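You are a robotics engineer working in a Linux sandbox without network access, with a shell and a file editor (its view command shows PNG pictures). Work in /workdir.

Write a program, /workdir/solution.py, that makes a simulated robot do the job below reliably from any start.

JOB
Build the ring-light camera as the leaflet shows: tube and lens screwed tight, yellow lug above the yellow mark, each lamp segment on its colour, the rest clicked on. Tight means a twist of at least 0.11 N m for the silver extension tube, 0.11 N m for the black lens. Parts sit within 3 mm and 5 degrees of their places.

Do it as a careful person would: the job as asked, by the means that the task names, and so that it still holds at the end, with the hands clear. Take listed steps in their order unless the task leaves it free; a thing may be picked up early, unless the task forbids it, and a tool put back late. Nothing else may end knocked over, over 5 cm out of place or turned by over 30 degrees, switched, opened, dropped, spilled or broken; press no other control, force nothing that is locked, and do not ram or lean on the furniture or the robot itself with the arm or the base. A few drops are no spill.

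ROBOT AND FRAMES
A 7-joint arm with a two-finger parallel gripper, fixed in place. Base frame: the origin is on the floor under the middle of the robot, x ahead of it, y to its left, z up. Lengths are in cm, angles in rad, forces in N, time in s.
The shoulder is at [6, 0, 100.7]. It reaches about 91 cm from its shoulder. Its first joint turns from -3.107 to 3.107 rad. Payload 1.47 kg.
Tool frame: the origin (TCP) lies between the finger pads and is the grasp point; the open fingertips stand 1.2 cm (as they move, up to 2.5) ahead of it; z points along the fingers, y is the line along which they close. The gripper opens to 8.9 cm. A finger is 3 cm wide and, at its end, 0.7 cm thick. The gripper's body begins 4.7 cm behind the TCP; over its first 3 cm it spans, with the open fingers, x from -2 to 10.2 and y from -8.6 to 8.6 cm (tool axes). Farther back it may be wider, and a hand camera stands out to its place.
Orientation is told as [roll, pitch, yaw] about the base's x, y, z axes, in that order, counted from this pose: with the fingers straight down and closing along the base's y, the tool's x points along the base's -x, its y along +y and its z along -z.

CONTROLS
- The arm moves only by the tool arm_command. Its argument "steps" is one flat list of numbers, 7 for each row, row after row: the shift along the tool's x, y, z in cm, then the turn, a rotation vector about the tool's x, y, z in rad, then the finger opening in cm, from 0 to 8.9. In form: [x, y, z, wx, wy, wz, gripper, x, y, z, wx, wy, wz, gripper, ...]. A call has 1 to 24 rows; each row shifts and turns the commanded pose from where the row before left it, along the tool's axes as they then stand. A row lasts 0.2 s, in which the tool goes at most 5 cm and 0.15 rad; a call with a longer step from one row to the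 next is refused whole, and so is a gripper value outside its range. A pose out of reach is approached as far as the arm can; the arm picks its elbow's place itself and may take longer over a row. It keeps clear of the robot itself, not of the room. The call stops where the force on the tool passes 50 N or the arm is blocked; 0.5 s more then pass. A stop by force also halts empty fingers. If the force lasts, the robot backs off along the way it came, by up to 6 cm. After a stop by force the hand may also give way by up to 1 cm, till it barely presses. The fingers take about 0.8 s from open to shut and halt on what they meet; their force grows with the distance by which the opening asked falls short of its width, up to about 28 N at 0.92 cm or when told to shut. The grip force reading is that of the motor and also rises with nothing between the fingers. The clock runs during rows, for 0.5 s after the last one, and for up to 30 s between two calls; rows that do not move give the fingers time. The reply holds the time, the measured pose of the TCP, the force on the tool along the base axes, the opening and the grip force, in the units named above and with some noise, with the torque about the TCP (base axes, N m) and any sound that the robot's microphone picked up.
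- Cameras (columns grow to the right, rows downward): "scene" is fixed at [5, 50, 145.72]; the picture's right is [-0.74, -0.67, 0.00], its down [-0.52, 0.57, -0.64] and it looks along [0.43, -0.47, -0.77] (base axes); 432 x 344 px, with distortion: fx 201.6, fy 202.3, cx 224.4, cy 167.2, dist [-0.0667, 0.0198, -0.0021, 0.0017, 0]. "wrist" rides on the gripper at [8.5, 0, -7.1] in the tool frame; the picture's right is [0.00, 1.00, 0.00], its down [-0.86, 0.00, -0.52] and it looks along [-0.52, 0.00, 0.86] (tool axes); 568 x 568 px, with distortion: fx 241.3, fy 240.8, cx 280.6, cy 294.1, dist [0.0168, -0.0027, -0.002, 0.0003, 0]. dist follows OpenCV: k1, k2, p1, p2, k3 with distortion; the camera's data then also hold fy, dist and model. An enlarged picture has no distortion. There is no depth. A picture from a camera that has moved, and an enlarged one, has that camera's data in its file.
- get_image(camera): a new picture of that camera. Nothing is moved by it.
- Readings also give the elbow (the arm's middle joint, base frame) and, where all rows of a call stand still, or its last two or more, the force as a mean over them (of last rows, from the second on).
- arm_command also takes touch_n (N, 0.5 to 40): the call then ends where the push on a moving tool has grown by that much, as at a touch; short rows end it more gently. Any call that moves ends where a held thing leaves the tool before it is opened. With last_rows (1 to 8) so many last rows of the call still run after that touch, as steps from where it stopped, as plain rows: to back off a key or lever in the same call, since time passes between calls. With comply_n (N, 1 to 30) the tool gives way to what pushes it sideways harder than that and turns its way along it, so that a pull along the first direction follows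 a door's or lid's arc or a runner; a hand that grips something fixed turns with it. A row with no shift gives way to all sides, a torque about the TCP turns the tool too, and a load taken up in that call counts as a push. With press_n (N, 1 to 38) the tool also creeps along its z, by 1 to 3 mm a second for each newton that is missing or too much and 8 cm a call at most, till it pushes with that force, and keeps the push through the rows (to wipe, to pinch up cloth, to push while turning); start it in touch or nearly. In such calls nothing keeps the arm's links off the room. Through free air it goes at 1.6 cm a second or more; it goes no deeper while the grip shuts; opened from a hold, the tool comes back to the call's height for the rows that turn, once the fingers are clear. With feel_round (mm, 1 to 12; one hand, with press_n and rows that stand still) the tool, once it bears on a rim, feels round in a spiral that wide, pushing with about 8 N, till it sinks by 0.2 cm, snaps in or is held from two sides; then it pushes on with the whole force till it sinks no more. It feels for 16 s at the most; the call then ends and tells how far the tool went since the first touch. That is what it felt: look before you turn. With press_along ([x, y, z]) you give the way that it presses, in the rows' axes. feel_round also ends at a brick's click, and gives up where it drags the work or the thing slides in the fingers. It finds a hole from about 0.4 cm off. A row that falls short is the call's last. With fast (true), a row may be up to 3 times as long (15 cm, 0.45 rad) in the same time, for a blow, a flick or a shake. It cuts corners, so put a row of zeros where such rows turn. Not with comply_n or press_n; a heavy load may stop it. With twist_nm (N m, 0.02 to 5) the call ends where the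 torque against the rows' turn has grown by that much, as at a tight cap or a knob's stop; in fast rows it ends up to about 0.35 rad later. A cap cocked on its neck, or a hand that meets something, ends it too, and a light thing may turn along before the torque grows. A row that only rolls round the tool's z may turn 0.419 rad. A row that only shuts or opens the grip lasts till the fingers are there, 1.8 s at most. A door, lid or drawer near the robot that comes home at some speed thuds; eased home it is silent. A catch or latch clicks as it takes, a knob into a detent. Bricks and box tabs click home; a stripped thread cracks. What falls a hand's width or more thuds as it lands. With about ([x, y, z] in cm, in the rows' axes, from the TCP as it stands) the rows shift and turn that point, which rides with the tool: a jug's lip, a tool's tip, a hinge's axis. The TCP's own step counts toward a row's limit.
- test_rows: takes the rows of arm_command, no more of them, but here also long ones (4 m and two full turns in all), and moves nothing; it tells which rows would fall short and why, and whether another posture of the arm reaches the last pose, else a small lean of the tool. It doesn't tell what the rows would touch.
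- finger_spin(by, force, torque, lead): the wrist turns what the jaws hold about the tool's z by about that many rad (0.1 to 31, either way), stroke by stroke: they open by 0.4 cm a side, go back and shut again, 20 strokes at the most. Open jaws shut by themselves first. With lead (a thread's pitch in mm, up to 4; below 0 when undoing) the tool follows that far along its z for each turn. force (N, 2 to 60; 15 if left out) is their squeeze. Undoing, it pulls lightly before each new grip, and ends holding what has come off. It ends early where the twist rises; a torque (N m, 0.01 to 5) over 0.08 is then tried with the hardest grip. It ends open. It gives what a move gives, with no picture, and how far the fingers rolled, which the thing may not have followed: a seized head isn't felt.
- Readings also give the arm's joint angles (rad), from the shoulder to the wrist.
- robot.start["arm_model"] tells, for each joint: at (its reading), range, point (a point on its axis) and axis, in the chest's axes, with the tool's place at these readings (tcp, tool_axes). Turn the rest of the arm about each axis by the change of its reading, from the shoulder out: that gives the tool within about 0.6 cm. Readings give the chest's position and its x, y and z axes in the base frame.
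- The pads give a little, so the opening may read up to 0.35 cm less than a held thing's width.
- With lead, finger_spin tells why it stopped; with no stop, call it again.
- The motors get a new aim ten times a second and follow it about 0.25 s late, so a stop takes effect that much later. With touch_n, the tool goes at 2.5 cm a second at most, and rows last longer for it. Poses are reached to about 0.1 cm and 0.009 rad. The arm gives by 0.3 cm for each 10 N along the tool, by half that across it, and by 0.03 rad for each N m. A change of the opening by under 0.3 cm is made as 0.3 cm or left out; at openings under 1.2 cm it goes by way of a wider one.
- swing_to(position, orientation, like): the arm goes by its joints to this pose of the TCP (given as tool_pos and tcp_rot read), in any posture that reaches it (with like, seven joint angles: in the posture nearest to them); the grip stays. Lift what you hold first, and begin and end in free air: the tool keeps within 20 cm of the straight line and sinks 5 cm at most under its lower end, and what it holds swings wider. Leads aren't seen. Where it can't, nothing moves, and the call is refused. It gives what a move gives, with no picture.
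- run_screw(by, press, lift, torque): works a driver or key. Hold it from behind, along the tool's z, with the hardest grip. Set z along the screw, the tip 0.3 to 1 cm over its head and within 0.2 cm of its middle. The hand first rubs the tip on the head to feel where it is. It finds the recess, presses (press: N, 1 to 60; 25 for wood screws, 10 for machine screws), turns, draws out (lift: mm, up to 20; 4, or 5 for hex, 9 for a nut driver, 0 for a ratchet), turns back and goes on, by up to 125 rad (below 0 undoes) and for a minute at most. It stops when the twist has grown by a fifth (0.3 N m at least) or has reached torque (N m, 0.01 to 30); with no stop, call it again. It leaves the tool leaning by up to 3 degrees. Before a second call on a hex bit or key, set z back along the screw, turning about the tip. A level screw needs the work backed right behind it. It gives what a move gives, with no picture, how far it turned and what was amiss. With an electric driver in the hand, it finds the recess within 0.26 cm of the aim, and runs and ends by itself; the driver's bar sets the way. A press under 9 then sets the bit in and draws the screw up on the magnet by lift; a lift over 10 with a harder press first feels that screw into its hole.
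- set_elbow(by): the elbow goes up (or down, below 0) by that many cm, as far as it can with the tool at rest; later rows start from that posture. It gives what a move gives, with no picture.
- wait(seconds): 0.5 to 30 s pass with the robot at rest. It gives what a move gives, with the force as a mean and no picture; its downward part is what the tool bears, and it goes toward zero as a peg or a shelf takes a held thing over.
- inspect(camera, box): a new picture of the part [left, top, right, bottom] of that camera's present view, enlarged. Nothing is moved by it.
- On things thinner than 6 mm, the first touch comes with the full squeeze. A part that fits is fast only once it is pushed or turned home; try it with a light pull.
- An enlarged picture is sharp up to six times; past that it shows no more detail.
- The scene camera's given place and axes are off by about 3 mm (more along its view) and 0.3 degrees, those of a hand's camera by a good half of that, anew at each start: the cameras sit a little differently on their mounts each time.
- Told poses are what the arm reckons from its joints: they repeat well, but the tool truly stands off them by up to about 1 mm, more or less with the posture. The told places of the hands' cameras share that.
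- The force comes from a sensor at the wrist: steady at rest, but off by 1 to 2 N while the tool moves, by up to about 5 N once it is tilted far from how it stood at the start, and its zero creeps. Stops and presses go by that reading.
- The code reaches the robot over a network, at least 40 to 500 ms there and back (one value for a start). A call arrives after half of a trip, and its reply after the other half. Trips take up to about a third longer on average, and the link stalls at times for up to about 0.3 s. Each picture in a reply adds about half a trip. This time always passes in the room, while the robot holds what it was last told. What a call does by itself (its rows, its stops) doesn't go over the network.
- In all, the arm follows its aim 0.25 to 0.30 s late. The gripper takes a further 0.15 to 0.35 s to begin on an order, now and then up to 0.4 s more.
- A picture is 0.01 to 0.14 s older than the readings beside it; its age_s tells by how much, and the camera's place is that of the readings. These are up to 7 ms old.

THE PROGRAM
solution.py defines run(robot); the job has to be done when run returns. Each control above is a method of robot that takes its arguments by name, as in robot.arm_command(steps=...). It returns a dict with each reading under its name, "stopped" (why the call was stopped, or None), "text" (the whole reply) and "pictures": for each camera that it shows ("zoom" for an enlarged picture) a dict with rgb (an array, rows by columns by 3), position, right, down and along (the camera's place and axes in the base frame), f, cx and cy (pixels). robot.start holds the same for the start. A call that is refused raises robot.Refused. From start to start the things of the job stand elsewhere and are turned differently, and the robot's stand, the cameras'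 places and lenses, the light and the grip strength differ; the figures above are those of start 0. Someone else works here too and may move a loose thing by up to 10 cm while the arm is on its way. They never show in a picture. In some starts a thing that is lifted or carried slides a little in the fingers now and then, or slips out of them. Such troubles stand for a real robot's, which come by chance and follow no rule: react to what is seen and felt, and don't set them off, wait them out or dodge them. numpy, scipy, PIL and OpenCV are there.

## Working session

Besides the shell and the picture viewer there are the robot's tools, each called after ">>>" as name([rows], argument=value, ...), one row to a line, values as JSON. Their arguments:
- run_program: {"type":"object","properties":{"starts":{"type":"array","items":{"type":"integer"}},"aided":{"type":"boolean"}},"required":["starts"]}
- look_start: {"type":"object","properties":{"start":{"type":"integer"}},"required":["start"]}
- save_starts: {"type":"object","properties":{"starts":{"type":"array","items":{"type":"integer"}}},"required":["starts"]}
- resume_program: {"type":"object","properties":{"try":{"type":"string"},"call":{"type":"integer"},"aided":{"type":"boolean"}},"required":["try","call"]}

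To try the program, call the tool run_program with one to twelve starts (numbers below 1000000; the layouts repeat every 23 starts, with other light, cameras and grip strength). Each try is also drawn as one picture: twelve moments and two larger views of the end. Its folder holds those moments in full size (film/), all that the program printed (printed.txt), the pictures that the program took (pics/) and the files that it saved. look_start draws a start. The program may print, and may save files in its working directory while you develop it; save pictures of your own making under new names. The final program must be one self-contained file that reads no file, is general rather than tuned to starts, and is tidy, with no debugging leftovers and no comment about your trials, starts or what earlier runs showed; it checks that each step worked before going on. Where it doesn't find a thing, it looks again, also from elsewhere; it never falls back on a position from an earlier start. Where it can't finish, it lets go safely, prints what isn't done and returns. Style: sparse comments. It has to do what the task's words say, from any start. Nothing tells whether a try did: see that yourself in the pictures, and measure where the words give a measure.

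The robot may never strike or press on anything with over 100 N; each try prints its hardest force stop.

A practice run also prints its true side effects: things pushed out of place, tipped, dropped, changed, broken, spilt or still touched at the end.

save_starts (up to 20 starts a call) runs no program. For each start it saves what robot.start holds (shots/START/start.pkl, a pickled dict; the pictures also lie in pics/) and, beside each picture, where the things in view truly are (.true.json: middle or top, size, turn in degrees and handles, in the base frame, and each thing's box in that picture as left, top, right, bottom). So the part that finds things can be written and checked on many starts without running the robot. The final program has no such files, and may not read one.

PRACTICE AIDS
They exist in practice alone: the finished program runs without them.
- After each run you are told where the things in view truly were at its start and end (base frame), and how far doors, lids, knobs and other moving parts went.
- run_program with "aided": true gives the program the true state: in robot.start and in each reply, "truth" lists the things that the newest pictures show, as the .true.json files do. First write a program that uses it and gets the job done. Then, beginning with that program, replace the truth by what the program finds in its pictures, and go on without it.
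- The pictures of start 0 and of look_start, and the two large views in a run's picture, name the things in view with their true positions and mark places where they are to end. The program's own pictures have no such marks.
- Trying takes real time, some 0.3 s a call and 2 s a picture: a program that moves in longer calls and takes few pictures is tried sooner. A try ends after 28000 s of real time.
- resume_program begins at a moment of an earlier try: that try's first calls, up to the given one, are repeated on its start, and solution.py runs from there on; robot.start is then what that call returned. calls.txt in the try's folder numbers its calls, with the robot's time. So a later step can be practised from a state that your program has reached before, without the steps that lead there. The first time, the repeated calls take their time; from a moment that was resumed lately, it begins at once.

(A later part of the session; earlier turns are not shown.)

```bash
cd /workdir && cat src/g_worker.py src/c_parts.py
```

```text
# ---------------------------------------------------------------- looking for parts and moving them

# Bearing (degrees), distance and lean (degrees) of the hand.
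SURVEYS = ([(-32, 49, 25), (3, 49, 25), (38, 49, 25), (73, 49, 25)],
           [(90, 56, 28), (55, 56, 28), (20, 56, 28), (-15, 56, 28), (-50, 56, 28), (-25, 38, 8), (20, 38, 8), (65, 38, 8)])
OPEN = 8.9


class Worker:
    def __init__(self, robot):
        self.arm, self.kit = Arm(robot), Kit()
        self.eye, self.space = Eye(self.arm), Space(self.kit)

    @property
    def cargo(self):
        return next((part for part in self.kit.parts if part.support is self.arm), None)

    def travel(self, goal):
        arm, goal = self.arm, within_reach(goal)
        first, *stops = self.space.route(arm.pose, goal, max(arm.opening, arm.grip), self.cargo)
        if arm.glide(first) or any(arm.swing(stop) for stop in stops) or arm.glide(goal):
            raise Setback("the arm was stopped on its way")

    def vantage(self, point):
        """A pose with the camera nearly straight over the point."""
        for lean in np.radians([15, 25, 35, 45]):
            axes = tool_axes(bearing(point), lean)
            ray = tool_axes(bearing(point), lean - 0.21)[:, 2]
            eye = point + ray * (TABLE + 30 - point[2]) / ray[2]
            tool = frame(eye - axes @ self.eye.mounted.pose[:3, 3], axes)
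            if posture(tool)[1] > 5:
                break
        return tool

    def look_at(self, part, margin=1.0):
        shape = part.shape
        return self.eye.look(self.kit.bodies(part), carry(part.pose, 0.6 * shape.height * UP),
                             np.hypot(shape.radius, 0.4 * shape.height) + margin)

    def survey(self, stops):
        views = []
        for heading, distance, lean in stops:
            heading = np.radians(heading)
            self.travel(frame(SHOULDER + distance * level(heading) + 6 * UP, tool_axes(heading, np.radians(lean))))
            views.append(self.eye.look([(self.cargo.shape, self.cargo.pose)] if self.cargo else []))
        overhead, loose = Overhead(views, *BENCH), self.kit.on_bench()
        for part in loose:
            pose, score = overhead.search(part.rest)
            if part.pose is None or (part is not self.kit.holder and score > 0.35):
                part.put(pose)
            overhead.rule_out(part.shape, part.pose)
        self.space.chart(overhead)

    def glance(self, point):
        """Look down on a place and update the parts round it; returns those that were recognised."""
        self.travel(self.vantage(point))
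        view = self.eye.look()
        hand, overhead, seen = view.blockers, Overhead([view], point, 24), []
        near = [part for part in self.kit.on_bench() if length(part.pose[:3, 3] - point) < 22]
        for part in self.kit.on_bench():
            if part in near:
                pose, score = overhead.search(part.rest)
                if part is self.kit.holder:
                    pose = part.pose
                view.blockers = hand + self.kit.bodies(part)
                pose, share = refine([view], part.shape, pose, [0.5, 0.5, 0, 0, 0, min(part.rest.period, 0.2)], 0.5)
                if score + share > 1.15:
                    part.put(pose)
                    seen.append(part)
            overhead.rule_out(part.shape, part.pose)
        return seen

    def find(self, part):
        for stops in (*SURVEYS, None):
            if part in self.glance(part.pose[:3, 3]):
                return
            if stops:
                self.survey(stops)
        raise Lost(f"the {part.name} is nowhere to be seen")

    def calibrate(self):
        """Look at the base from four sides to learn how the camera really sits on the hand."""
        base, views = self.kit.base, []
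        self.find(base)
        for turn in np.linspace(2.3, -2.3, 4):
            self.travel(frame(base.pose[:3, 3] + 14 * UP, tool_axes(bearing(base.pose[:3, 3]) + turn)))
            views.append(self.look_at(base))
        error, pose, share = mount_error(views, base.shape, base.pose)
        if share < 0.72:
            raise Setback("the views of the base disagree")
        self.eye.error = self.eye.error @ error
        base.put(pose)

    def measure(self, part, least):
        """Refine the pose of a part that lies level."""
        pose, share = hunt([self.look_at(part)], part.shape, part.pose,
                           [0.3, 0.3, 0.05, 0, 0, min(part.rest.period, 0.05)], part.pose, 8)
        if share < least or abs(pose[2, 3] - part.pose[2, 3]) > 0.4:
            raise Setback(f"the {part.name} is not where it was")
        part.put(pose, part.support)

    def measure_hold(self, part):
        """A held part can slide and swivel between the pads."""
        pads = self.arm.pose @ frame((0, 0, 1.8))
        slack = [0.3, 0.1, 0.3, 0.01, 0.08, min(part.rest.period, 0.02)]
        pose, share = hunt([self.look_at(part, 1.3)], part.shape, part.pose, slack, pads)
        if share < 0.3:
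            raise Setback("it sits askew in the fingers")
        part.put(pose, self.arm)

    def grasp(self, part, plan):
        arm, clear = self.arm, part.shape.height - plan.grip.low + 0.7
        self.travel(shifted(part.pose @ inverse(plan.hold), (clear + 3) * UP))
        arm.fingers(wide_open(plan.grip))
        self.measure(part, 0.3)
        tool = part.pose @ inverse(plan.hold)
        blocked = arm.glide(shifted(tool, clear * UP), touch_n=6) or arm.glide(tool, pace=0.4, touch_n=5)
        if blocked and length(arm.way_to(tool)[:3]) > 0.2:
            raise Setback("the fingers met something")
        arm.trim(tool)
        arm.fingers(0)
        if not -0.95 < arm.opening - plan.grip.width < 0.25:
            raise Setback("the fingers missed it")
        part.put(part.pose, arm)
        arm.least_opening = arm.opening - 0.7

    def release(self, part, support=None):
        arm = self.arm
        part.put(part.pose, support)
        arm.least_opening = 0.0
        arm.fingers(min(arm.opening + 1.25, OPEN))

    def withdraw(self, part):
        tips = carry(self.arm.pose, [(x, 0, 2.5) for x in (-1.5, 1.5)])[:, 2].min()
        self.arm.rise(2.0, pace=0.7)
        self.arm.glide(within_reach(shifted(self.arm.pose, (part.pose[2, 3] + part.shape.height - tips) * UP)))

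    def set_down(self, part, spot):
        arm = self.arm
        self.travel(shifted(spot, 3 * UP) @ inverse(part.place))
        self.measure_hold(part)
        arm.glide(shifted(spot, 0.8 * UP) @ inverse(part.place), touch_n=5)
        arm.rise(-1.2, pace=0.15, touch_n=2.5)
        self.release(part)
        part.put(spot)
        self.withdraw(part)

    def set_aside(self, part, goals=(), reserved=()):
        """Move a part, with any grip that reaches it, to where the hand gets at it from straight above."""
        plan = self.space.plan(part, part.pose, part.rest.grips, LEANS)
        if plan.grip is None:
            raise Lost(f"the hand can't get at the {part.name}")
        grips, options = [grip for grip in part.rest.grips if grip.fits], []
        for spot in self.space.free_spots(part, reserved):
            cost = self.space.strain(spot @ inverse(plan.hold), wide_open(plan.grip), part)
            if cost < np.inf:
                cost += self.space.plan(part, spot, grips, [0], goals).cost
            if cost < np.inf:
                options.append((cost + 0.03 * len(options), spot))
            if len(options) > 40:
                break
        if not options:
            raise Lost(f"there is no room to put down the {part.name}")
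        self.grasp(part, plan)
        self.arm.rise(2.5, pace=0.7)
        self.set_down(part, min(options, key=lambda option: option[0])[1])

    def draw_base_near(self):
        """Screwing and fitting need the hand upright, which it can only be so far out."""
        arm, base = self.arm, self.kit.base
        for _ in range(6):
            if reach_to(base.pose[:3, 3]) < WORK_REACH:
                return
            poses, blockers = self.space.slide_inward(base)
            for part in blockers:
                self.find(part)
                self.set_aside(part, reserved=[(base.shape, pose) for pose in poses[::-3]])
            if not blockers:
                plan = self.space.plan(base, base.pose, base.rest.grips, LEANS, poses[-1:])
                if plan.grip is None:
                    raise Lost("the base is out of reach")
                self.grasp(base, plan)
                arm.step(np.r_[poses[-1][:2, 3] - base.pose[:2, 3], 0, 0, 0, 0], pace=0.4, rest=2)
                arm.bear(0, arm.pose[:3, 3])
                self.release(base)
                base.put(poses[-1])
                self.withdraw(base)
            self.find(base)
        raise Lost("the base is out of reach")


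# ---------------------------------------------------------------- the kit; a part's origin is the middle of its foot

TABLE = 74.0
POST_X = 7.8
ARC_X, ARC_HALF = -3.93, np.radians(41.6)
POCKETS = np.radians([45, 135, 225, 315])
PATCH_HALF = np.radians(25.2)

BASE = Shape(
    [Box(-10, 10, -6, 6, 0, 1.5), Box(-9.9, 9.9, -5.9, 5.9, 0, 1.6), Box(-2.3, 2.3, -2.3, 2.3, 1.5, 2.6),
     Ring(0.42, 1, 1.5, 2.8, POST_X), Ring(0.42, 1, 1.5, 2.8, -POST_X)],
    rectangle(-9.97, 9.97, -5.97, 5.97, 1.54) + rectangle(6.3, 9.3, -4.9, -2.3, 1.61)
    + rectangle(-2.3, 2.3, -2.3, 2.3, 1.6) + rectangle(-2.3, 2.3, -2.3, 2.3, 2.6)
    + [arc(r, 2.8, x) for r in (0.525, 1.0) for x in (POST_X, -POST_X)])
CAMERA = Shape(
    [Box(-2, 2, -2, 2, 0, 3.6), Ring(0, 1.65, 3.5, 4.4)],
    rectangle(-2, 2, -2, 2, 3.6) + rectangle(-2, 2, -2, 2, 0.08) + [arc(1.65, 4.4), arc(1.365, 4.4)]
    + [line((x, y, 0.2), (x, y, 3.5)) for x in (-2, 2) for y in (-2, 2)])
TUBE = Shape(
    [Ring(1.285, 1.65, 0.4, 2.4), Ring(1.05, 1.25, 0, 0.5)],
    [arc(1.65, 2.4), arc(1.365, 2.4), arc(1.65, 0.42)])
LENS = Shape(
    [Ring(0, 1.93, 0.45, 4.4), Ring(0, 1.8, 4.3, 4.6), Ring(0, 1.25, 0, 0.5)],
    [arc(1.45, 4.61), arc(1.95, 0.48), arc(1.88, 4.56), arc(1.975, 2.15)], [(1.95, 3.7, 4.3)])
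FILTER = Shape([Ring(0, 2.3, 0, 1.2)], [arc(2.3, 1.2), arc(1.645, 1.2), arc(2.3, 0.0)], [(2.3, 0.1, 1.1)])
PILLAR = Shape(
    [Ring(0, 0.8, 1.1, 10.9), Ring(0, 0.4, 0, 12.1), Ring(0, 0.18, 12, 12.4)],
    [arc(0.8, 10.9), arc(0.18, 12.4), arc(0.8, 1.1)], [(0.8, 1.3, 10.7)])
HOLDER = Shape([Box(-5, 5, -1.8, 1.8, 0, 0.4), Ring(0, 0.9, 0.3, 1.8, 2.5), Ring(0, 0.9, 0.3, 1.8, -2.5)],
               rectangle(-5, 5, -1.8, 1.8, 0.4))
HOUSING = Shape(
    [Ring(2.7, 6.28, 0, 0.4), Ring(5.7, 5.95, 0.3, 0.9), Ring(2.7, 2.92, 0.3, 0.9),
     Box(6.4, 9.2, -1.3, 1.3, 0, 1.2), Box(-9.2, -6.4, -1.3, 1.3, 0, 1.2),
     Box(6, 6.5, -1.3, 1.3, 0, 0.42), Box(-6.5, -6, -1.3, 1.3, 0, 0.42)],
    [edge for a in POCKETS for edge in sector(3.6, 5.0, a - PATCH_HALF, a + PATCH_HALF, 0.41)]
    + [arc(6.285, 0.0), arc(6.285, 0.4), arc(2.695, 0.0), arc(2.695, 0.9), arc(0.465, 1.2, POST_X)]
    + rectangle(6.4, 9.2, -1.3, 1.3, 1.19) + rectangle(-9.2, -6.4, -1.3, 1.3, 1.19))
SEGMENT = Shape(
    [Ring(3.07, 5.54, 0, 1.0, ARC_X, ARC_HALF)],
    sector(3.07, 5.54, -ARC_HALF, ARC_HALF, 1.0, ARC_X) + sector(3.07, 5.54, -ARC_HALF, ARC_HALF, 0.07, ARC_X))
DIFFUSER = Shape(
    [Ring(2.69, 6.28, 0.66, 1.7), Ring(6.0, 6.28, 0, 0.7)],
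    [arc(6.285, 1.7), arc(2.69, 1.7), arc(6.285, 0.0), arc(2.69, 0.66)])

# Where the fingers close, where the camera's side points, the band of heights that the pads cover,
# and whether the part can be fitted from this grip.
Grip = namedtuple("Grip", "x y heading width low high fits", defaults=[True])

# A way of lying on the bench: its paints from above, their height, the turn after which they repeat, its grips.
Rest = namedtuple("Rest", "paints height period grips")


def round_grips(width, low, high, count=12):
    return [Grip(0, 0, a, width, low, high) for a in np.arange(count) * 2 * PI / count]


def wall_grips(middle, width, low, high, degrees, x=0.0):
    return [Grip(x + middle * np.cos(a), middle * np.sin(a), a + side, width, low, high)
            for a in np.radians(degrees) for side in (-PI / 2, PI / 2)]


class Part:
    """Its place is told in the frame of its support: another part, the arm or, with none, the room."""

    def __init__(self, name, shape, rest, support=None, place=None):
        self.name, self.shape, self.rest = name, shape, rest
        self.support, self.place = support, place

    @property
    def pose(self):
        if self.support is None:
            return self.place
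        return None if self.support.pose is None else self.support.pose @ self.place

    def put(self, pose, support=None):
        self.support, self.place = support, pose if support is None else inverse(support.pose) @ pose


def lamp_segment(colour):
    end_grips = [Grip(0.21, 0, heading, 7.36, 0.2, 1.0, False) for heading in np.radians([-10, 10, 170, 190])]
    return Part(f"{colour} lamp segment", SEGMENT, Rest(
        {colour: [Ring(3.07, 5.54, x=ARC_X, half_angle=ARC_HALF)]}, 0.9, 2 * PI,
        wall_grips(4.11, 2.87, 0.38, 1.0, [0], ARC_X) + end_grips))


class Kit:
    def __init__(self):
        self.base = Part("base", BASE, Rest(
            {"grey": [Box(-10, 10, -6, 6)], "yellow": [Box(6.3, 9.3, -4.9, -2.3)], "dark": [Box(-2.3, 2.3, -2.3, 2.3)]},
            1.7, 2 * PI, round_grips(4.6, 1.8, 2.6, 4)))
        self.camera = Part("camera", CAMERA, Rest(
            {"blue": [Box(-2.1, 2.1, -2.1, 2.1)], "any": [Ring(0, 1.8)], "dark": [Ring(0, 1.1)]},
            3.9, PI / 2, round_grips(4.0, 1.5, 3.6, 4)))
        self.tube = Part("extension tube", TUBE, Rest(
            {"grey": [Ring(0, 1.65)], "any": [Ring(0, 1.3)], "dark": [Ring(0, 0.9)]},
            2.4, 0, round_grips(3.3, 0.8, 2.4)))
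        self.lens = Part("lens", LENS, Rest({"black": [Ring(0, 1.95)]}, 4.0, 0, round_grips(3.9, 1.8, 4.3)))
        self.filter = Part("filter", FILTER, Rest(
            {"yellow": [Ring(0, 2.3)], "dark": [Ring(0, 1.65)]}, 1.2, 0, round_grips(4.6, 0.2, 1.2)))
        self.holder = Part("pillar holder", HOLDER, Rest({"grey": [Box(-5, 5, -1.8, 1.8)]}, 0.4, PI, []))
        self.pillars = [Part(f"{which} pillar", PILLAR, Rest({}, 10.9, 0, round_grips(1.6, 7.2, 10.2)),
                             self.holder, flat(x, 0, 0.7)) for which, x in (("first", -2.5), ("second", 2.5))]
        self.housing = Part("ring housing", HOUSING, Rest(
            {"dark": [Ring(2.7, 6.28), Box(-9.2, -6, -1.3, 1.3)], "any": [Ring(3.4, 5.2)],
             "yellow": [Box(6.3, 9.2, -1.3, 1.3)]},
            0.9, 2 * PI, wall_grips(4.26, 4.0, 0.16, 0.9, [a + b for a in range(40, 141, 10) for b in (0, 180)])))
        self.segments = {colour: lamp_segment(colour) for colour in ("white", "blue", "red", "green")}
        self.diffuser = Part("diffuser", DIFFUSER, Rest(
            {"white": [Ring(0, 6.28)], "any": [Ring(0, 2.7)], "mat": [Ring(0, 1.8)]},
            1.6, 0, wall_grips(4.26, 4.0, 0.5, 1.7, range(0, 360, 30))))
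        self.parts = [self.base, self.housing, self.diffuser, self.filter, self.camera, *self.segments.values(),
                      self.lens, self.holder, self.tube, *self.pillars]

    def bodies(self, *without):
        return [(part.shape, part.pose) for part in self.parts if part.pose is not None and part not in without]

    def on_bench(self):
        return [part for part in self.parts if part.support is None]
```

```bash
cd /workdir && cat src/f_space.py src/d_fit.py; cat dev/debug.py dev/x1.py dev/build.sh dev/lg.sh
```

```text
# ---------------------------------------------------------------- keeping clear

BENCH = (45, 10), 75
CEILING, CLUTTER_HEIGHT = 109.0, 27.0
WORK_REACH = 65.0
LEANS = np.radians([0, 12, 22, 31, 39])
FOREARM_HULL, WRIST_HULL = Shape([Ring(0, 4.8, -28, 0)]), Shape([Ring(0, 4.8, -8, 8)])


def arm_hull(angles, opening):
    joints = joint_frames(angles)
    return [(hand_shape(round(opening, 1)), joints[-1]), (FOREARM_HULL, joints[4]),
            (WRIST_HULL, nudged(joints[4], (0, 0, 0, PI / 2, 0, 0)))]


def gaps_to(hull, bodies, far=3.0):
    """How near the hull comes to each of the bodies."""
    gaps = np.full(len(bodies) + 1, far)
    if bodies:
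        points = np.vstack([carry(pose, shape.skin) for shape, pose in bodies])
        owner = np.repeat(np.arange(len(bodies)), [len(shape.skin) for shape, _ in bodies])
        for shape, pose in hull:
            local = carry(inverse(pose), points)
            near = ((local > shape.low - far) & (local < shape.high + far)).all(1)
            if near.any():
                np.minimum.at(gaps, owner[near], shape.gap(local[near]))
    return gaps


def signed_distance(mask):
    inside, outside = (cv2.distanceTransform(side.astype(np.uint8), cv2.DIST_L2, 5) for side in (mask, ~mask))
    return np.clip(inside - outside, -200, 200) * CELL


def grip_pose(pose, grip, lean):
    """The tool's pose with the middle of the pads' contact on the grip's place."""
    axes = tool_axes(grip.heading, lean)
    pad = np.array([(x, 0, fingertip(grip.width) - z) for x in np.linspace(-1.5, 1.5, 11)
                    for z in np.linspace(0, 3, 16)]) @ axes.T
    lift = grip.low - pad[:, 2].min()
    middle = pad[pad[:, 2] + lift <= grip.high].mean(0)
    return pose @ frame((grip.x - middle[0], grip.y - middle[1], lift), axes)


def wide_open(grip):
    return min(grip.width + 1.5, 8.9)


Plan = namedtuple("Plan", "cost grip hold")


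class Space:
    """What stands on the bench, and the grips, places and paths that keep clear of it."""

    def __init__(self, kit):
        self.kit, self.grid = kit, ground_grid(*BENCH, TABLE)
        self.mat = np.ones(self.grid.shape[:2], bool)
        self.clutter = signed_distance(~self.mat)

    def covered(self, bodies, margin):
        return np.min([shape.plan_gap(carry(inverse(pose), self.grid)) for shape, pose in bodies], 0) < margin

    def lookup(self, chart, points):
        cells = (points[..., :2] - self.grid[0, 0, :2]) / CELL
        return sample(chart.astype(np.float32, copy=False), np.clip(cells, 0, len(chart) - 1))

    def chart(self, overhead):
        """Whatever lies behind the mat's near edge and is neither mat nor a part counts as clutter."""
        mat = (np.max(overhead.layers("mat", 0), 0) > 0.5).astype(np.uint8)
        mat = cv2.morphologyEx(mat, cv2.MORPH_OPEN, np.ones((3, 3))) | self.covered(self.kit.bodies(), 1.2)
        self.mat = cv2.morphologyEx(mat, cv2.MORPH_CLOSE, np.ones((11, 11))) > 0
        behind = [self.lookup(self.mat, SHOULDER + share * (self.grid - SHOULDER)) for share in np.linspace(0.2, 1, 20)]
        self.clutter = signed_distance(~self.mat & (np.max(behind, 0) > 0.5))

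    def clutter_gap(self, hull):
        """Clutter is taken to be tall and to lean back a little."""
        points = np.vstack([carry(pose, shape.skin[::3]) for shape, pose in hull])
        height = points[:, 2] - TABLE
        return np.maximum(0.25 * height - self.lookup(self.clutter, points), height - CLUTTER_HEIGHT).min()

    def strain(self, tool, opening, *without):
        """How awkward a pose of the tool is; infinite where it can't be taken."""
        angles, spare = posture(tool)[0], posture(shifted(tool, 2 * UP))[1]
        if spare < LEAST_SPARE or abs(angles[6]) > ROLL_LIMIT:
            return np.inf
        hull = arm_hull(angles, opening)
        gaps = gaps_to(hull, self.kit.bodies(*without))
        if gaps.min() < 0.05:
            return np.inf
        crowding = (np.maximum(2 - np.r_[gaps, self.clutter_gap(hull)], 0) ** 2).sum()
        return crowding + 1.5 / spare + 0.04 * angles[6] ** 2 + 3 * (PI - tilt_of(tool))

    def easiest(self, part, goals, hold, opening):
        """Of several poses for a held part, the one that strains least, and that strain."""
        costs = [self.strain(goal @ inverse(hold), opening, part) for goal in goals]
        return int(np.argmin(costs)), min(costs)

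    def plan(self, part, pose, grips, leans, goals=()):
        """The best way to grip a part that lies at this pose, and to bring it to one of the goals."""
        tools = [(grip, grip_pose(pose, grip, lean)) for grip in grips for lean in leans]
        plans = [Plan(self.strain(tool, wide_open(grip), part), grip, inverse(tool) @ pose) for grip, tool in tools]
        best = Plan(np.inf, None, None)
        for cost, grip, hold in sorted(plans, key=lambda plan: plan.cost):
            if goals and cost < best.cost:
                cost += self.easiest(part, goals, hold, grip.width + 0.9)[1]
            if cost < best.cost:
                best = Plan(cost, grip, hold)
        return best

    def free_spots(self, part, reserved=()):
        """Poses on the bare mat within easy reach, the roomiest and nearest first."""
        room = signed_distance(self.mat & ~self.covered([*self.kit.bodies(part), *reserved], 0))
        places = self.grid[::5, ::5].reshape(-1, 3)
        places = places[(np.abs(reach_to(places) - 50) < 21) & (self.lookup(room, places) > 2)]
        trip = length(places - part.pose[:3, 3]) + length(places - self.kit.base.pose[:3, 3])
        spots = []
        for yaw in yaw_of(part.pose) + np.radians(np.arange(-120, 121, 30)):
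            outline = places[:, None] + carry(flat(0, 0, 0, yaw), part.shape.skin[::2])
            gap = self.lookup(room, outline).min(1)
            cost = 0.04 * trip + 0.15 * np.maximum(reach_to(places) - 62, 0) - np.minimum(gap, 3)
            spots += [(cost[i], *places[i], yaw) for i in np.flatnonzero(gap > 0.8)]
        return (flat(*spot[1:]) for spot in sorted(spots))

    def slide_inward(self, part):
        """The poses along which to slide a part into reach, and the loose parts that are in the way."""
        room, options = signed_distance(self.mat), []
        others = [other for other in self.kit.on_bench() if other is not part and other.pose is not None]
        for angle in bearing(part.pose[:3, 3]) + np.radians(np.arange(-60, 61, 10)):
            way = -np.arange(0.5, 25, 0.5)[:, None] * level(angle)
            near = np.flatnonzero(reach_to(part.pose[:3, 3] + way) < WORK_REACH - 1.3)
            if len(near):
                poses = [shifted(part.pose, shift) for shift in way[:near[0] + 1]]
                gaps = gaps_to([(part.shape, pose) for pose in poses], [(other.shape, other.pose) for other in others])
                blockers = [other for other, gap in zip(others, gaps) if gap < 1.0]
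                edge = self.lookup(room, carry(poses[-1], part.shape.skin)).min()
                cost = 0.3 * len(poses) + 4 * len(blockers) + ((3 - np.clip([*gaps, edge], 1, 3)) ** 2).sum()
                options.append((cost + 99 * (self.kit.holder in blockers or edge < 0.5), poses, blockers))
        return min(options, key=lambda option: option[0])[1:]

    def passable(self, stops, opening, cargo):
        bodies = self.kit.bodies(cargo)
        postures = [posture(stop)[0] for stop in stops]
        for first, last in zip(postures, postures[1:]):
            for angles in np.linspace(first, last, 2 + int(np.abs(last - first) @ [30, 20, 0, 20, 8, 8, 5])):
                hull = arm_hull(angles, opening)
                if cargo:
                    hull.append((cargo.shape, hull[0][1] @ cargo.place))
                lowest = min(carry(pose, shape.skin)[:, 2].min() for shape, pose in hull) - TABLE
                if min(lowest, gaps_to(hull, bodies).min(), self.clutter_gap(hull)) < 1.8:
                    return False
        return True

    def route(self, start, goal, opening, cargo):
        """Poses to swing through, as low as the things on the way allow."""
        for height in [*np.arange(min(start[2, 3], goal[2, 3]), CEILING, 1.5), CEILING]:
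            first, last = (within_reach(shifted(end, max(height - end[2, 3], 0) * UP)) for end in (start, goal))
            middle = joint_frames((posture(first)[0] + posture(last)[0]) / 2)[-1]
            inward = -np.clip(reach_to(middle[:3, 3]) - 35, 0, 12) * level(bearing(middle[:3, 3]))
            short = abs(bearing(first[:3, 3]) - bearing(last[:3, 3])) < 1.1
            for stops in ([first, last] if short else [first, middle, last], [first, shifted(middle, inward), last]):
                if self.passable(stops, opening, cargo):
                    return stops
        return stops


# ---------------------------------------------------------------- pictures

SIGHT_STEPS = np.concatenate([np.arange(0.06, 1.5, 0.1), np.arange(1.5, 16, 0.3), -np.arange(3, 15, 0.4)])
MAT_COLOUR = np.array([81, 116, 93], np.float32)

# Ranges of red less green and of blue less green (as shares of the brightness), and of the brightness.
PAINTS = {
    "mat": (-0.38, -0.18, -0.29, -0.09, 40, 150),
    "green": (-9, -0.36, -9, -0.2, 100, 999),
    "grey": (-0.18, 0.12, -0.12, 0.12, 65, 999),
    "white": (-0.11, 0.11, -0.11, 0.11, 160, 999),
    "dark": (-9, 9, -9, 9, -99, 68),
    "black": (-9, 9, -9, 9, -99, 45),
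    "blue": (-9, 0.05, 0.16, 9, 50, 999),
    "red": (0.22, 9, -0.2, 0.2, 70, 999),
    "yellow": (-0.05, 0.35, -9, -0.2, 50, 999),
}


def sample(image, uv):
    """Bilinear values at any array of pixel places."""
    flat_uv = uv.reshape(-1, 2).astype(np.float32)
    count = len(flat_uv)
    out = cv2.remap(image, np.resize(flat_uv, (count // 512 + 1, 512, 2)), None, cv2.INTER_LINEAR)
    return out.reshape(-1, *image.shape[2:])[:count].reshape(*uv.shape[:-1], *image.shape[2:])


def between(value, low, high, softness):
    return np.clip(np.minimum(value - low, high - value) / softness + 0.5, 0, 1)


class View:
    """An undistorted picture, with the pose of its camera and the bodies that may hide things in it."""

    def __init__(self, picture, pose, blockers=()):
        self.rgb = picture["rgb"].astype(np.float32)
        self.f, self.middle = picture["f"], np.array([picture["cx"], picture["cy"]])
        self.pose, self.blockers = pose, list(blockers)
        self.bench_scale = self.f / (pose[2, 3] - TABLE)
        self.slopes = {}

    def project(self, points):
        local = carry(inverse(self.pose), points)
        return self.f * local[..., :2] / np.maximum(local[..., 2:], 0.1) + self.middle

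    def scale_at(self, point):
        return self.f / max(carry(inverse(self.pose), point)[2], 1.0)

    def frames(self, uv, border=4):
        return ((uv >= border) & (uv < np.array(self.rgb.shape[1::-1]) - border)).all(-1)

    def sees(self, points, bodies=()):
        to_eye = self.pose[:3, 3] - points
        shares = SIGHT_STEPS / length(to_eye)[:, None] % 1
        rays = points[:, None] + to_eye[:, None] * shares[..., None]
        clear = self.frames(self.project(points))
        for shape, pose in [*self.blockers, *bodies]:
            clear[clear] = ~shape.contains(carry(inverse(pose), rays[clear])).any(1)
        return clear

    @cached_property
    def balanced(self):
        """The picture with light and colour cast evened out against the green mat."""
        rgb = cv2.GaussianBlur(self.rgb, (0, 0), max(0.7, 0.08 * self.bench_scale))
        r, g, b = cv2.split(rgb)
        mat = (g > 1.15 * r) & (g > 1.12 * b) & (g > 40)
        if mat.mean() < 0.02:
            return rgb
        rgb *= MAT_COLOUR / np.median(rgb[mat], 0)
        light = cv2.blur(mat * (rgb[..., 1] / MAT_COLOUR[1] - 1), (121, 121))
        return rgb / (1 + light / (cv2.blur(mat.astype(np.float32), (121, 121)) + 0.1))[..., None]

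    @cached_property
    def paints(self):
        r, g, b = cv2.split(self.balanced)
        bright = self.balanced.max(2)
        redness, blueness = (r - g) / (bright + 8), (b - g) / (bright + 8)
        shares = {name: between(redness, *limits[:2], 0.06) * between(blueness, *limits[2:4], 0.06)
                  * between(bright, *limits[4:], 20) for name, limits in PAINTS.items()}
        speck = np.ones((int(0.55 * self.bench_scale) | 1,) * 2, np.uint8)
        return {name: cv2.morphologyEx(share, cv2.MORPH_CLOSE, speck) for name, share in shares.items()}

    def edge_strength(self, uv, normal, blur):
        """Colour slope across an edge, less what runs along it."""
        blur = 2 ** (round(2 * np.log2(max(blur, 1.0))) / 2)
        if blur not in self.slopes:
            soft = cv2.GaussianBlur(self.rgb, (0, 0), blur)
            self.slopes[blur] = [cv2.Sobel(soft, cv2.CV_32F, i, 1 - i, scale=blur / 8) for i in (1, 0)]
        gx, gy = (sample(slope, uv) for slope in self.slopes[blur])
        nx, ny = normal[..., :1].astype(np.float32), normal[..., 1:].astype(np.float32)
        return np.maximum(length(gx * nx + gy * ny) - 1.5 * length(gx * ny - gy * nx), 0)

    def edges_of(self, shape, pose):
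        rows = shape.outline(carry(inverse(pose), self.pose[:3, 3]))
        return rows[self.sees(carry(pose, rows[:, :3]), [(shape, pose)])]

    def trace(self, rows, pose):
        uv = self.project(carry(pose, rows[:, :3]))
        tangent = unit(self.project(carry(pose, rows[:, :3] + 0.01 * rows[:, 3:])) - uv)
        return uv, tangent[:, ::-1] * [1, -1]

    def nearest_edges(self, uv, normal, reach):
        """How far along each normal the likeliest edge lies; NaN where there is none."""
        step = max(0.5, reach / 10)
        offsets = np.arange(-int(2 * reach / step) - 2, int(2 * reach / step) + 3) * step
        strength = self.edge_strength(uv[:, None] + offsets[:, None] * normal[:, None], normal[:, None], reach / 4)
        before, here, after = strength[:, :-2], strength[:, 1:-1], strength[:, 2:]
        peak = (here > before) & (here >= after) & (here > 1.3)
        merit = peak * here / (here + 8) * np.exp(-0.5 * (offsets[1:-1] / reach) ** 2)
        best = np.arange(len(uv)), merit.argmax(1)
        bend = np.minimum(before[best] + after[best] - 2 * here[best], -1e-6)
        found = offsets[1:-1][best[1]] + step * 0.5 * (before[best] - after[best]) / bend
        return np.where(merit[best] > 0, found, np.nan), here[best]


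# ---------------------------------------------------------------- finding parts by their paints

CELL = 0.3


def ground_grid(middle, half, z, cell=CELL):
    steps = np.arange(-round(half / cell), round(half / cell) + 1) * cell
    x, y = np.meshgrid(middle[0] + steps, middle[1] + steps)
    return np.stack([x, y, np.full_like(x, z)], -1)


class Overhead:
    """Several views laid over one square of the bench; the steepest view of a place counts most."""

    def __init__(self, views, middle, half):
        self.views, self.grid = views, ground_grid(middle, half, TABLE)
        self.taken = np.zeros(self.grid.shape[:2], bool)
        coarse = ground_grid(middle, half, TABLE + 2, half / 30).reshape(-1, 3)
        merits = [view.sees(coarse) * unit(view.pose[:3, 3] - coarse)[:, 2] ** 3 for view in views]
        self.weights = [cv2.resize(merit.reshape(61, 61), self.taken.shape) ** 4 + 1e-9 for merit in merits]

    def rule_out(self, shape, pose):
        self.taken |= shape.plan_gap(carry(inverse(pose), self.grid)) < 0.4

    def layers(self, paint, height):
        return [sample(view.paints[paint], view.project(self.grid + height * UP)) for view in self.views]

    def search(self, rest):
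        """The likeliest pose of a thing with these paints and the mat around it, and how well it matches."""
        names = [name for name in rest.paints if name != "any"]
        maps = [np.where(self.taken, 0.8 * (name == "mat"), np.average(self.layers(name, rest.height), 0, self.weights))
                for name in names + ["mat"]]
        size = max(length(np.maximum(-solid.low, solid.high)[:2]) for each in rest.paints.values() for solid in each)
        patch = ground_grid((0, 0), size + 1.5, 0)
        best = (np.eye(4), -1.0)
        for yaw in np.arange(0, rest.period or 0.01, np.radians(7.5)):
            local = carry(flat(0, 0, 0, -yaw), patch)
            gaps = {name: np.min([solid.gap(local) for solid in solids], 0) for name, solids in rest.paints.items()}
            outside = np.min(list(gaps.values()), 0)
            painted = np.select([gap < 0 for gap in gaps.values()][::-1], list(gaps)[::-1], "")
            masks = [painted == name for name in names] + [(outside > 0.3) & (outside < 1.3)]
            shares = [cv2.filter2D(layer.astype(np.float32), -1, mask / mask.sum(), borderType=cv2.BORDER_CONSTANT)
                      for layer, mask in zip(maps, masks)]
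            score = np.prod(np.maximum(shares[:-1], 0), 0) ** (1 / len(names)) * shares[-1] ** 2
            if score.max() > best[1]:
                best = flat(*self.grid.reshape(-1, 3)[score.argmax()], yaw), score.max()
        return best


# ---------------------------------------------------------------- fitting edges

def robust_step(jacobian, offsets, strength, reach, value, slack):
    """One Gauss-Newton step; slack is how far each unknown is expected to lie from zero."""
    found = ~np.isnan(offsets)
    jacobian, offsets, strength = jacobian[found], offsets[found], strength[found]
    weight = strength / (strength + 5) / (1 + (2 * offsets / reach) ** 2) / reach ** 2
    normal = jacobian.T @ (jacobian * weight[:, None]) + np.diag(slack ** -2.0)
    return value + np.linalg.solve(normal, jacobian.T @ (weight * offsets) - value / slack ** 2)


def fit_edges(views, shape, pose_in, slack, reach):
    """Find the values for which pose_in(view, values) meets the edges, and the share of the outline that does."""
    slack, values = np.maximum(slack, 1e-6), np.zeros(len(slack))
    widest = reach * views[0].scale_at(carry(pose_in(views[0], values), shape.height / 2 * UP))
    for turn, pixels in enumerate([*np.geomspace(max(widest, 2.5), 1.5, 8), 1.5]):
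        if turn % 5 == 0:
            seen = [view.edges_of(shape, pose_in(view, values)) for view in views]
            if sum(map(len, seen)) < 12:
                return values, 0.0
        terms = []
        for view, rows in zip(views, seen):
            uv, normal = view.trace(rows, pose_in(view, values))
            moved = [view.project(carry(pose_in(view, values + step), rows[:, :3]))
                     for step in 1e-4 * np.eye(len(slack))]
            terms.append((((moved - uv) * normal).sum(2).T * 1e4, *view.nearest_edges(uv, normal, pixels)))
        jacobian, offsets, strength = (np.concatenate(term) for term in zip(*terms))
        values = robust_step(jacobian, offsets, strength, pixels, values, slack)
    return values, float(np.mean(np.abs(np.nan_to_num(offsets, nan=9)) < 1.3))


def refine(views, shape, pose, slack, reach=0.2, pivot=None):
    """Fit a pose; the slack is given in the pivot's frame, which is the part's own unless told."""
    pivot = pose if pivot is None else pivot
    offset = inverse(pivot) @ pose
    six, share = fit_edges(views, shape, lambda view, values: nudged(pivot, values) @ offset, slack, reach)
    return nudged(pivot, six) @ offset, share


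def hunt(views, shape, pose, slack, pivot, tries=30):
    """Fit from ever wider guesses round the expected pose, until the outline is met."""
    best = refine(views, shape, pose, slack, 0.25, pivot)
    bar = best[1] + 0.08
    for six in np.random.default_rng(0).normal(size=(tries, 6)) * slack * np.linspace(0.5, 2, tries)[:, None]:
        if bar > 0.88:
            break
        found = refine(views, shape, nudged(pivot, six) @ inverse(pivot) @ pose, slack, 0.3, pivot)
        if found[1] > bar:
            best, bar = found, found[1]
    return best


def mount_error(views, shape, pose):
    """How the camera sits off its told place, from views of one part from several sides."""
    def pose_in(view, values):
        return view.pose @ inverse(nudged(view.pose, values[6:])) @ nudged(pose, values[:6])

    values, share = fit_edges(views, shape, pose_in, [0.5, 0.5, 0, 0, 0, 0.05] + [0.3] * 3 + [0.006] * 3, 0.5)
    return nudged(np.eye(4), values[6:]), nudged(pose, values[:6]), share


# ---- development logging
import pickle, sys, time, traceback
np.set_printoptions(precision=2, suppress=True, linewidth=200)
_F = open('log.txt', 'w'); _S = dict(n=0, t=0, pic=0, looks=[], fits=[]); _print = print
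def _log(*a): _print(f"{_S['n']:4d} {_S['t']:6.1f}", *a, file=_F, flush=True)
def print(*a):
    _log('PRINT', *a)
    if 'fitted' not in a[0] and 'tightened' not in a[0]: _print(_S['n'], *a)
_read = Arm.read
def _r(self, reply):
    st = [f.name for f in traceback.extract_stack()[:-1] if f.name not in ('rows', 'step', 'persist', 'build', 'run', '<genexpr>', '_w')][-3:]
    _S['n'] += reply is not self.robot.start; _S['t'] = reply['t']
    try: return _read(self, reply)
    finally:
        _log('  ', '.'.join(st), self.pose[:3, 3], 'W', self.load.round(0).astype(int), 'op', self.opening, 'q7 %.2f' % self.angles[6],
             ('HEARD ' + str(reply['heard'])) if reply.get('heard') else '', ('STOP ' + reply['stopped'][:110]) if reply['stopped'] else '')
Arm.read = _r
_look = Eye.look
def _l(self, *a, **k):
    v = _look(self, *a, **k); _S['n'] += 1; _S['pic'] += 1; v.no = _S['n']
    _S['looks'].append(dict(n=v.no, pose=v.pose, f=v.f, middle=v.middle, tool=self.arm.pose, opening=self.arm.opening,
                            bodies=[(_name(s), p) for s, p in v.blockers[1:]]))
    return v
Eye.look = _l
def _name(shape): return [k for k, s in globals().items() if s is shape][0]
_hunt = hunt
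def hunt(views, shape, pose, slack, pivot, *a, **k):
    t = time.process_time(); p, q = _hunt(views, shape, pose, slack, pivot, *a, **k); d = inverse(pivot) @ p @ inverse(pose) @ pivot
    who = traceback.extract_stack()[-2].name
    _log('FIT', who, _name(shape), p[:3, 3], '%.1f' % np.degrees(yaw_of(p)), 'd', d[:3, 3], np.degrees(rotvec(d[:3, :3])).round(1), 'q %.2f' % q, '%.1fs' % (time.process_time() - t))
    _S['fits'].append(dict(n=views[0].no, who=who, shape=_name(shape), start=pose, pose=p, q=q, slack=slack, pivot=pivot))
    return p, q
def _wrap(cls, name, show):
    f = getattr(cls, name)
    def _w(self, *a, **k):
        r = f(self, *a, **k); _log('##', name, show(self, r, *a)); return r
    setattr(cls, name, _w)
def _at(p): return f'{p.name}@{p.pose[0, 3]:.1f},{p.pose[1, 3]:.1f},{np.degrees(yaw_of(p.pose)):.0f}'
_wrap(Worker, 'survey', lambda s, r, *a: [_at(p) for p in s.kit.on_bench()])
_wrap(Worker, 'glance', lambda s, r, *a: [_at(p) for p in r])
_wrap(Worker, 'calibrate', lambda s, r: (s.eye.error[:3, 3], 1e3 * rotvec(s.eye.error[:3, :3])))
_wrap(Builder, 'sink', lambda s, r, part, h: f'{part.name} {r} over rest {part.pose[2, 3] - h:.2f}')
_run = run
def run(robot):
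    try: _run(robot)
    finally:
        pickle.dump(_S, open('log.pkl', 'wb')); _print('calls', _S['n'], 't', _S['t'])
def run(robot):
    a=Arm(robot);P=np.array([57.09,35.82,75.8]);yaw=np.radians(38)
    def s(t):_print(t,(a.pose[:3,3]-P).round(2).tolist(),a.load.round(0).astype(int).tolist(),a.clicks)
    if a.pose[2,3]>85:
        T=frame(P+(1.5+fingertip(4))*UP,tool_axes(yaw));e=Eye(a)
        def m():
            v=e.look([(TUBE,flat(*P+4*UP))],P+2*UP,9);p,q=refine([v],CAMERA,flat(*P,yaw),[.2,.2,.2,.02,.02,.05],.3);v.blockers.append((CAMERA,p));b,q2=refine([v],BASE,flat(*P-1.8*UP,yaw),[.2,.2,.2,.02,.02,.05],.3);d=inverse(b)@p;_print(d[:3,3].round(2),np.degrees(rotvec(d[:3,:3])).round(1),q,q2)
        a.swing(shifted(T,7*UP));m();a.fingers(5.5);a.glide(T,pace=.7);a.trim(T,within=.03,tries=8);a.tare();a.fingers(4.1);a.fingers(3.6);s('light');a.fingers(5.5);a.rise(7);m()
        a.fingers(2.3);a.glide(shifted(T,5.9*UP));a.tare();a.rise(-1.4,pace=.15,touch_n=2.5);s('touch')
        for f in(10,17,22,26,0):a.bear(f,P);s(f'bear{f}')
        a.fingers(3);a.rise(2);m()
    else:
        a.grip=2.9;a.tare()
        for i in range(9):
            q=a.angles.copy();t=_S['t'];G=a.pose@flat(0,0,0,.5)
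            a.read(robot.swing_to(position=G[:3,3].tolist(),like=(q+.5*np.eye(7)[6]).tolist(),orientation=Rotation.from_matrix(G[:3,:3]@DOWNWARD).as_euler('xyz').tolist()))
            s(f'{((a.angles-q)*1e3).round().astype(int).tolist()} {_S["t"]-t:.1f}')
cd /workdir; if [ "$1" = clean ]; then cat src/*.py > solution.py; else cat src/*.py dev/debug.py $1 > solution.py; fi; python -m py_compile solution.py; wc -l solution.py
# usage: lg.sh run start from to [exclude-regex]
awk -v a=$3 -v b=$4 '$1>=a && $1<=b' /workdir/runs/$1_start$2/log.txt | grep -v -E "${5:-trim|travel|look}" | sed 's/  */ /g; s/\[ /[/g; s/STOP stopped in row/STOP/; s/: the force on the tool.*//; s/: the torque grew.*/ tq/; s/fit\.//' | cut -d' ' -f2,4- | cut -c1-${W:-130}
```

```bash
cd /workdir && cat src/a_geometry.py src/b_shapes.py; ls runs | tail -20; cat runs/030*/printed.txt | head -80
```

```text
from collections import namedtuple
from functools import cached_property, lru_cache
from itertools import permutations

import cv2
import numpy as np
from scipy.spatial.transform import Rotation

PI = np.pi
UP = np.array([0.0, 0.0, 1.0])
DOWNWARD = np.diag([-1.0, 1.0, -1.0])


# ---------------------------------------------------------------- geometry (cm, rad)

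def rotation(vector):
    return cv2.Rodrigues(np.array(vector, float))[0]


def rotvec(matrix):
    return Rotation.from_matrix(matrix).as_rotvec()


def frame(place=(0, 0, 0), axes=None):
    out = np.eye(4)
    out[:3, 3] = place
    if axes is not None:
        out[:3, :3] = axes
    return out


def flat(x, y, z, yaw=0.0):
    return frame((x, y, z), rotation((0, 0, yaw)))


def inverse(pose):
    return frame(-pose[:3, :3].T @ pose[:3, 3], pose[:3, :3].T)


def carry(pose, points):
    return np.asarray(points, float) @ pose[:3, :3].T + pose[:3, 3]


def shifted(pose, by):
    return frame(pose[:3, 3] + by, pose[:3, :3])


def nudged(pose, six):
    """Shift and turn a pose in its own axes."""
    return pose @ frame(six[:3], rotation(six[3:]))


def wrap(angle, period=2 * PI):
    return (angle + period / 2) % period - period / 2


def yaw_of(pose):
    return np.arctan2(pose[1, 0], pose[0, 0])


def tilt_of(pose):
    return np.arccos(np.clip(pose[2, 2], -1, 1))


def length(vector):
    return np.linalg.norm(vector, axis=-1)


def unit(vector):
    return vector / np.maximum(length(vector), 1e-9)[..., None]


def level(angle):
    return np.array([np.cos(angle), np.sin(angle), 0.0])


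# ---------------------------------------------------------------- shapes

def spread(size):
    count = max(3, int(size / 0.16))
    return (np.arange(count) + 0.5) / count


def line(start, end):
    """An edge is rows of a point and the tangent there."""
    start, end = np.array(start, float), np.array(end, float)
    points = start + spread(length(end - start))[:, None] * (end - start)
    return np.hstack([points, np.tile(unit(end - start), (len(points), 1))])


def arc(r, z, x=0.0, first=-PI, last=PI):
    a = first + spread(max(r, 0.8) * (last - first)) * (last - first)
    return np.stack([x + r * np.cos(a), r * np.sin(a), 0 * a + z, -np.sin(a), np.cos(a), 0 * a], 1)


def rectangle(x0, x1, y0, y1, z):
    corners = [(x0, y0, z), (x1, y0, z), (x1, y1, z), (x0, y1, z)]
    return [line(corners[i - 1], corners[i]) for i in range(4)]


def sector(inner, outer, first, last, z, x=0.0):
    ends = [line((x, 0, z) + inner * level(a), (x, 0, z) + outer * level(a)) for a in (first, last)]
    return [arc(inner, z, x, first, last), arc(outer, z, x, first, last)] + ends


class Box:
    def __init__(self, x0, x1, y0, y1, z0=-9.0, z1=9.0):
        self.low, self.high = np.sort([[x0, y0, z0], [x1, y1, z1]], axis=0)

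    def gap(self, points):
        """Signed distance, below zero inside."""
        out = np.maximum(self.low - points, points - self.high)
        return length(np.maximum(out, 0)) + np.minimum(out.max(-1), 0)

    def rim(self, z):
        return rectangle(self.low[0], self.high[0], self.low[1], self.high[1], z)


class Ring:
    def __init__(self, inner, outer, z0=-9.0, z1=9.0, x=0.0, half_angle=None):
        self.inner, self.outer, self.x, self.half_angle = inner, outer, x, half_angle
        self.low, self.high = np.array([x - outer, -outer, z0]), np.array([x + outer, outer, z1])

    def gap(self, points):
        x, y, z = points[..., 0] - self.x, points[..., 1], points[..., 2]
        r = np.hypot(x, y)
        side = np.maximum(r - self.outer, self.inner - r) if self.inner else r - self.outer
        if self.half_angle:
            side = np.maximum(side, np.abs(y) * np.cos(self.half_angle) - x * np.sin(self.half_angle))
        tall = np.maximum(self.low[2] - z, z - self.high[2])
        return np.hypot(np.maximum(side, 0), np.maximum(tall, 0)) + np.minimum(np.maximum(side, tall), 0)

    def rim(self, z):
        if self.half_angle:
            return sector(self.inner, self.outer, -self.half_angle, self.half_angle, z, self.x)
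        return [arc(self.outer, z, self.x)]


class Shape:
    """Solids for sight lines and clearance; edges and barrels (radius, from z, to z) for fitting."""

    def __init__(self, solids, edges=(), barrels=()):
        self.solids, self.barrels = solids, barrels
        self.edges = np.vstack([np.zeros((0, 6)), *edges])
        self.skin = np.vstack([
            edge[::3, :3] for solid in solids
            for z in np.linspace(solid.low[2], solid.high[2], 2 + int((solid.high - solid.low)[2] / 2.5))
            for edge in solid.rim(z)])
        self.low, self.high = self.skin.min(0), self.skin.max(0)
        self.height, self.radius = self.high[2], length(self.skin[:, :2]).max()

    def gap(self, points):
        return np.min([solid.gap(points) for solid in self.solids], 0)

    def plan_gap(self, points):
        """The distance as seen from above."""
        return np.min([solid.gap(points * (1 - UP) + (solid.low + solid.high) * UP / 2) for solid in self.solids], 0)

    def contains(self, points):
        inside = ((points > self.low) & (points < self.high)).all(-1)
        inside[inside] = self.gap(points[inside]) < -0.012
        return inside

    def outline(self, eye):
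        rows = [self.edges]
        away, towards = np.hypot(eye[0], eye[1]), np.arctan2(eye[1], eye[0])
        for r, z0, z1 in self.barrels:
            if away > 1.5 * r:
                for a in (towards + np.arccos(r / away), towards - np.arccos(r / away)):
                    rows.append(line(r * level(a) + z0 * UP, r * level(a) + z1 * UP))
        return np.vstack(rows)
023_start34
023_start36
023_start38
023_start42
023_start43
023_start45
024_start21
025_start46
025_start47
025_start48
025_start49
025_start52
025_start53
025_start55
025_start57
026_start48
027_start48
028_start46
029_start48
030_start48
[0, 0, 0, -2, 0, 0, 503] 1.4 [0.04, -0.04, 7.61] [0, 0, 0, 2, -1, 2] 0
[19, -7, -28, 2, 23, -5, 486] 1.5 [0.04, -0.04, 7.6] [0, 0, 0, 1, -1, 2] 0
[9, -2, -12, 0, 10, -2, 494] 1.4 [0.04, -0.04, 7.6] [0, 0, 0, 0, 0, 1] 0
[21, -7, -28, 0, 23, -3, 487] 1.4 [0.04, -0.04, 7.59] [0, 0, 0, 0, -2, -1] 0
[14, -3, -19, 0, 16, -4, 491] 1.4 [0.03, -0.04, 7.59] [0, 1, 0, 0, 1, 1] 0
[16, -6, -23, 2, 17, -3, 488] 1.4 [0.03, -0.04, 7.58] [0, 0, 0, -2, 2, 0] 0
[-11, 4, 14, 0, -10, 0, 507] 1.4 [0.03, -0.04, 7.57] [0, 0, 0, -1, 0, -2] 0
[-10, 2, 14, 1, -11, 1, 506] 1.4 [0.03, -0.03, 7.57] [0, 0, 0, 0, 2, -1] 0
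[28, -9, -38, 2, 32, -7, 483] 1.4 [0.02, -0.05, 7.58] [0, 0, 0, 1, 1, 0] 0
```

```bash
cd /workdir && grep -l finger_spin runs/*/calls.txt; ls old; for f in $(grep -l finger_spin runs/*/calls.txt | head -6); do echo $f; grep finger_spin $f | cut -c1-260 | head -6; done; grep -i -h -E "spin|rolled" runs/00*/printed.txt runs/01*/printed.txt | cut -c1-300 | head -30
```

```text
runs/009_start21/calls.txt
runs/010_start21/calls.txt
src1
runs/009_start21/calls.txt
53 100.8 s finger_spin
56 132.4 s finger_spin
59 149.9 s finger_spin
runs/010_start21/calls.txt
53 100.8 s finger_spin
56 132.4 s finger_spin
59 149.9 s finger_spin
spin [-0.01  0.03  0.18] [52.57, 0.68, 83.25] [-0.003, -0.018, 2.091] W [-0.2, 0.2, 0.1, -4.0, -1.0, 1.0] op 4.87 heard: snap fingers rolled: 6.283 strokes: 4
spin [0.01 0.   0.07] [52.58, 0.66, 83.14] [-0.005, -0.016, 2.089] W [-0.3, 0.0, 0.2, 2.0, -2.0, -1.0] op 4.87 fingers rolled: 6.283 strokes: 4
spin [0.07 0.06 0.07] [52.6, 0.65, 83.13] [-0.024, -0.012, 2.576] W [-0.0, 0.1, 0.1, 4.0, 5.0, 1.0] op 3.33 heard: pop fingers rolled: 2.653 strokes: 3 stopped: it has come off its thread and is still held
```

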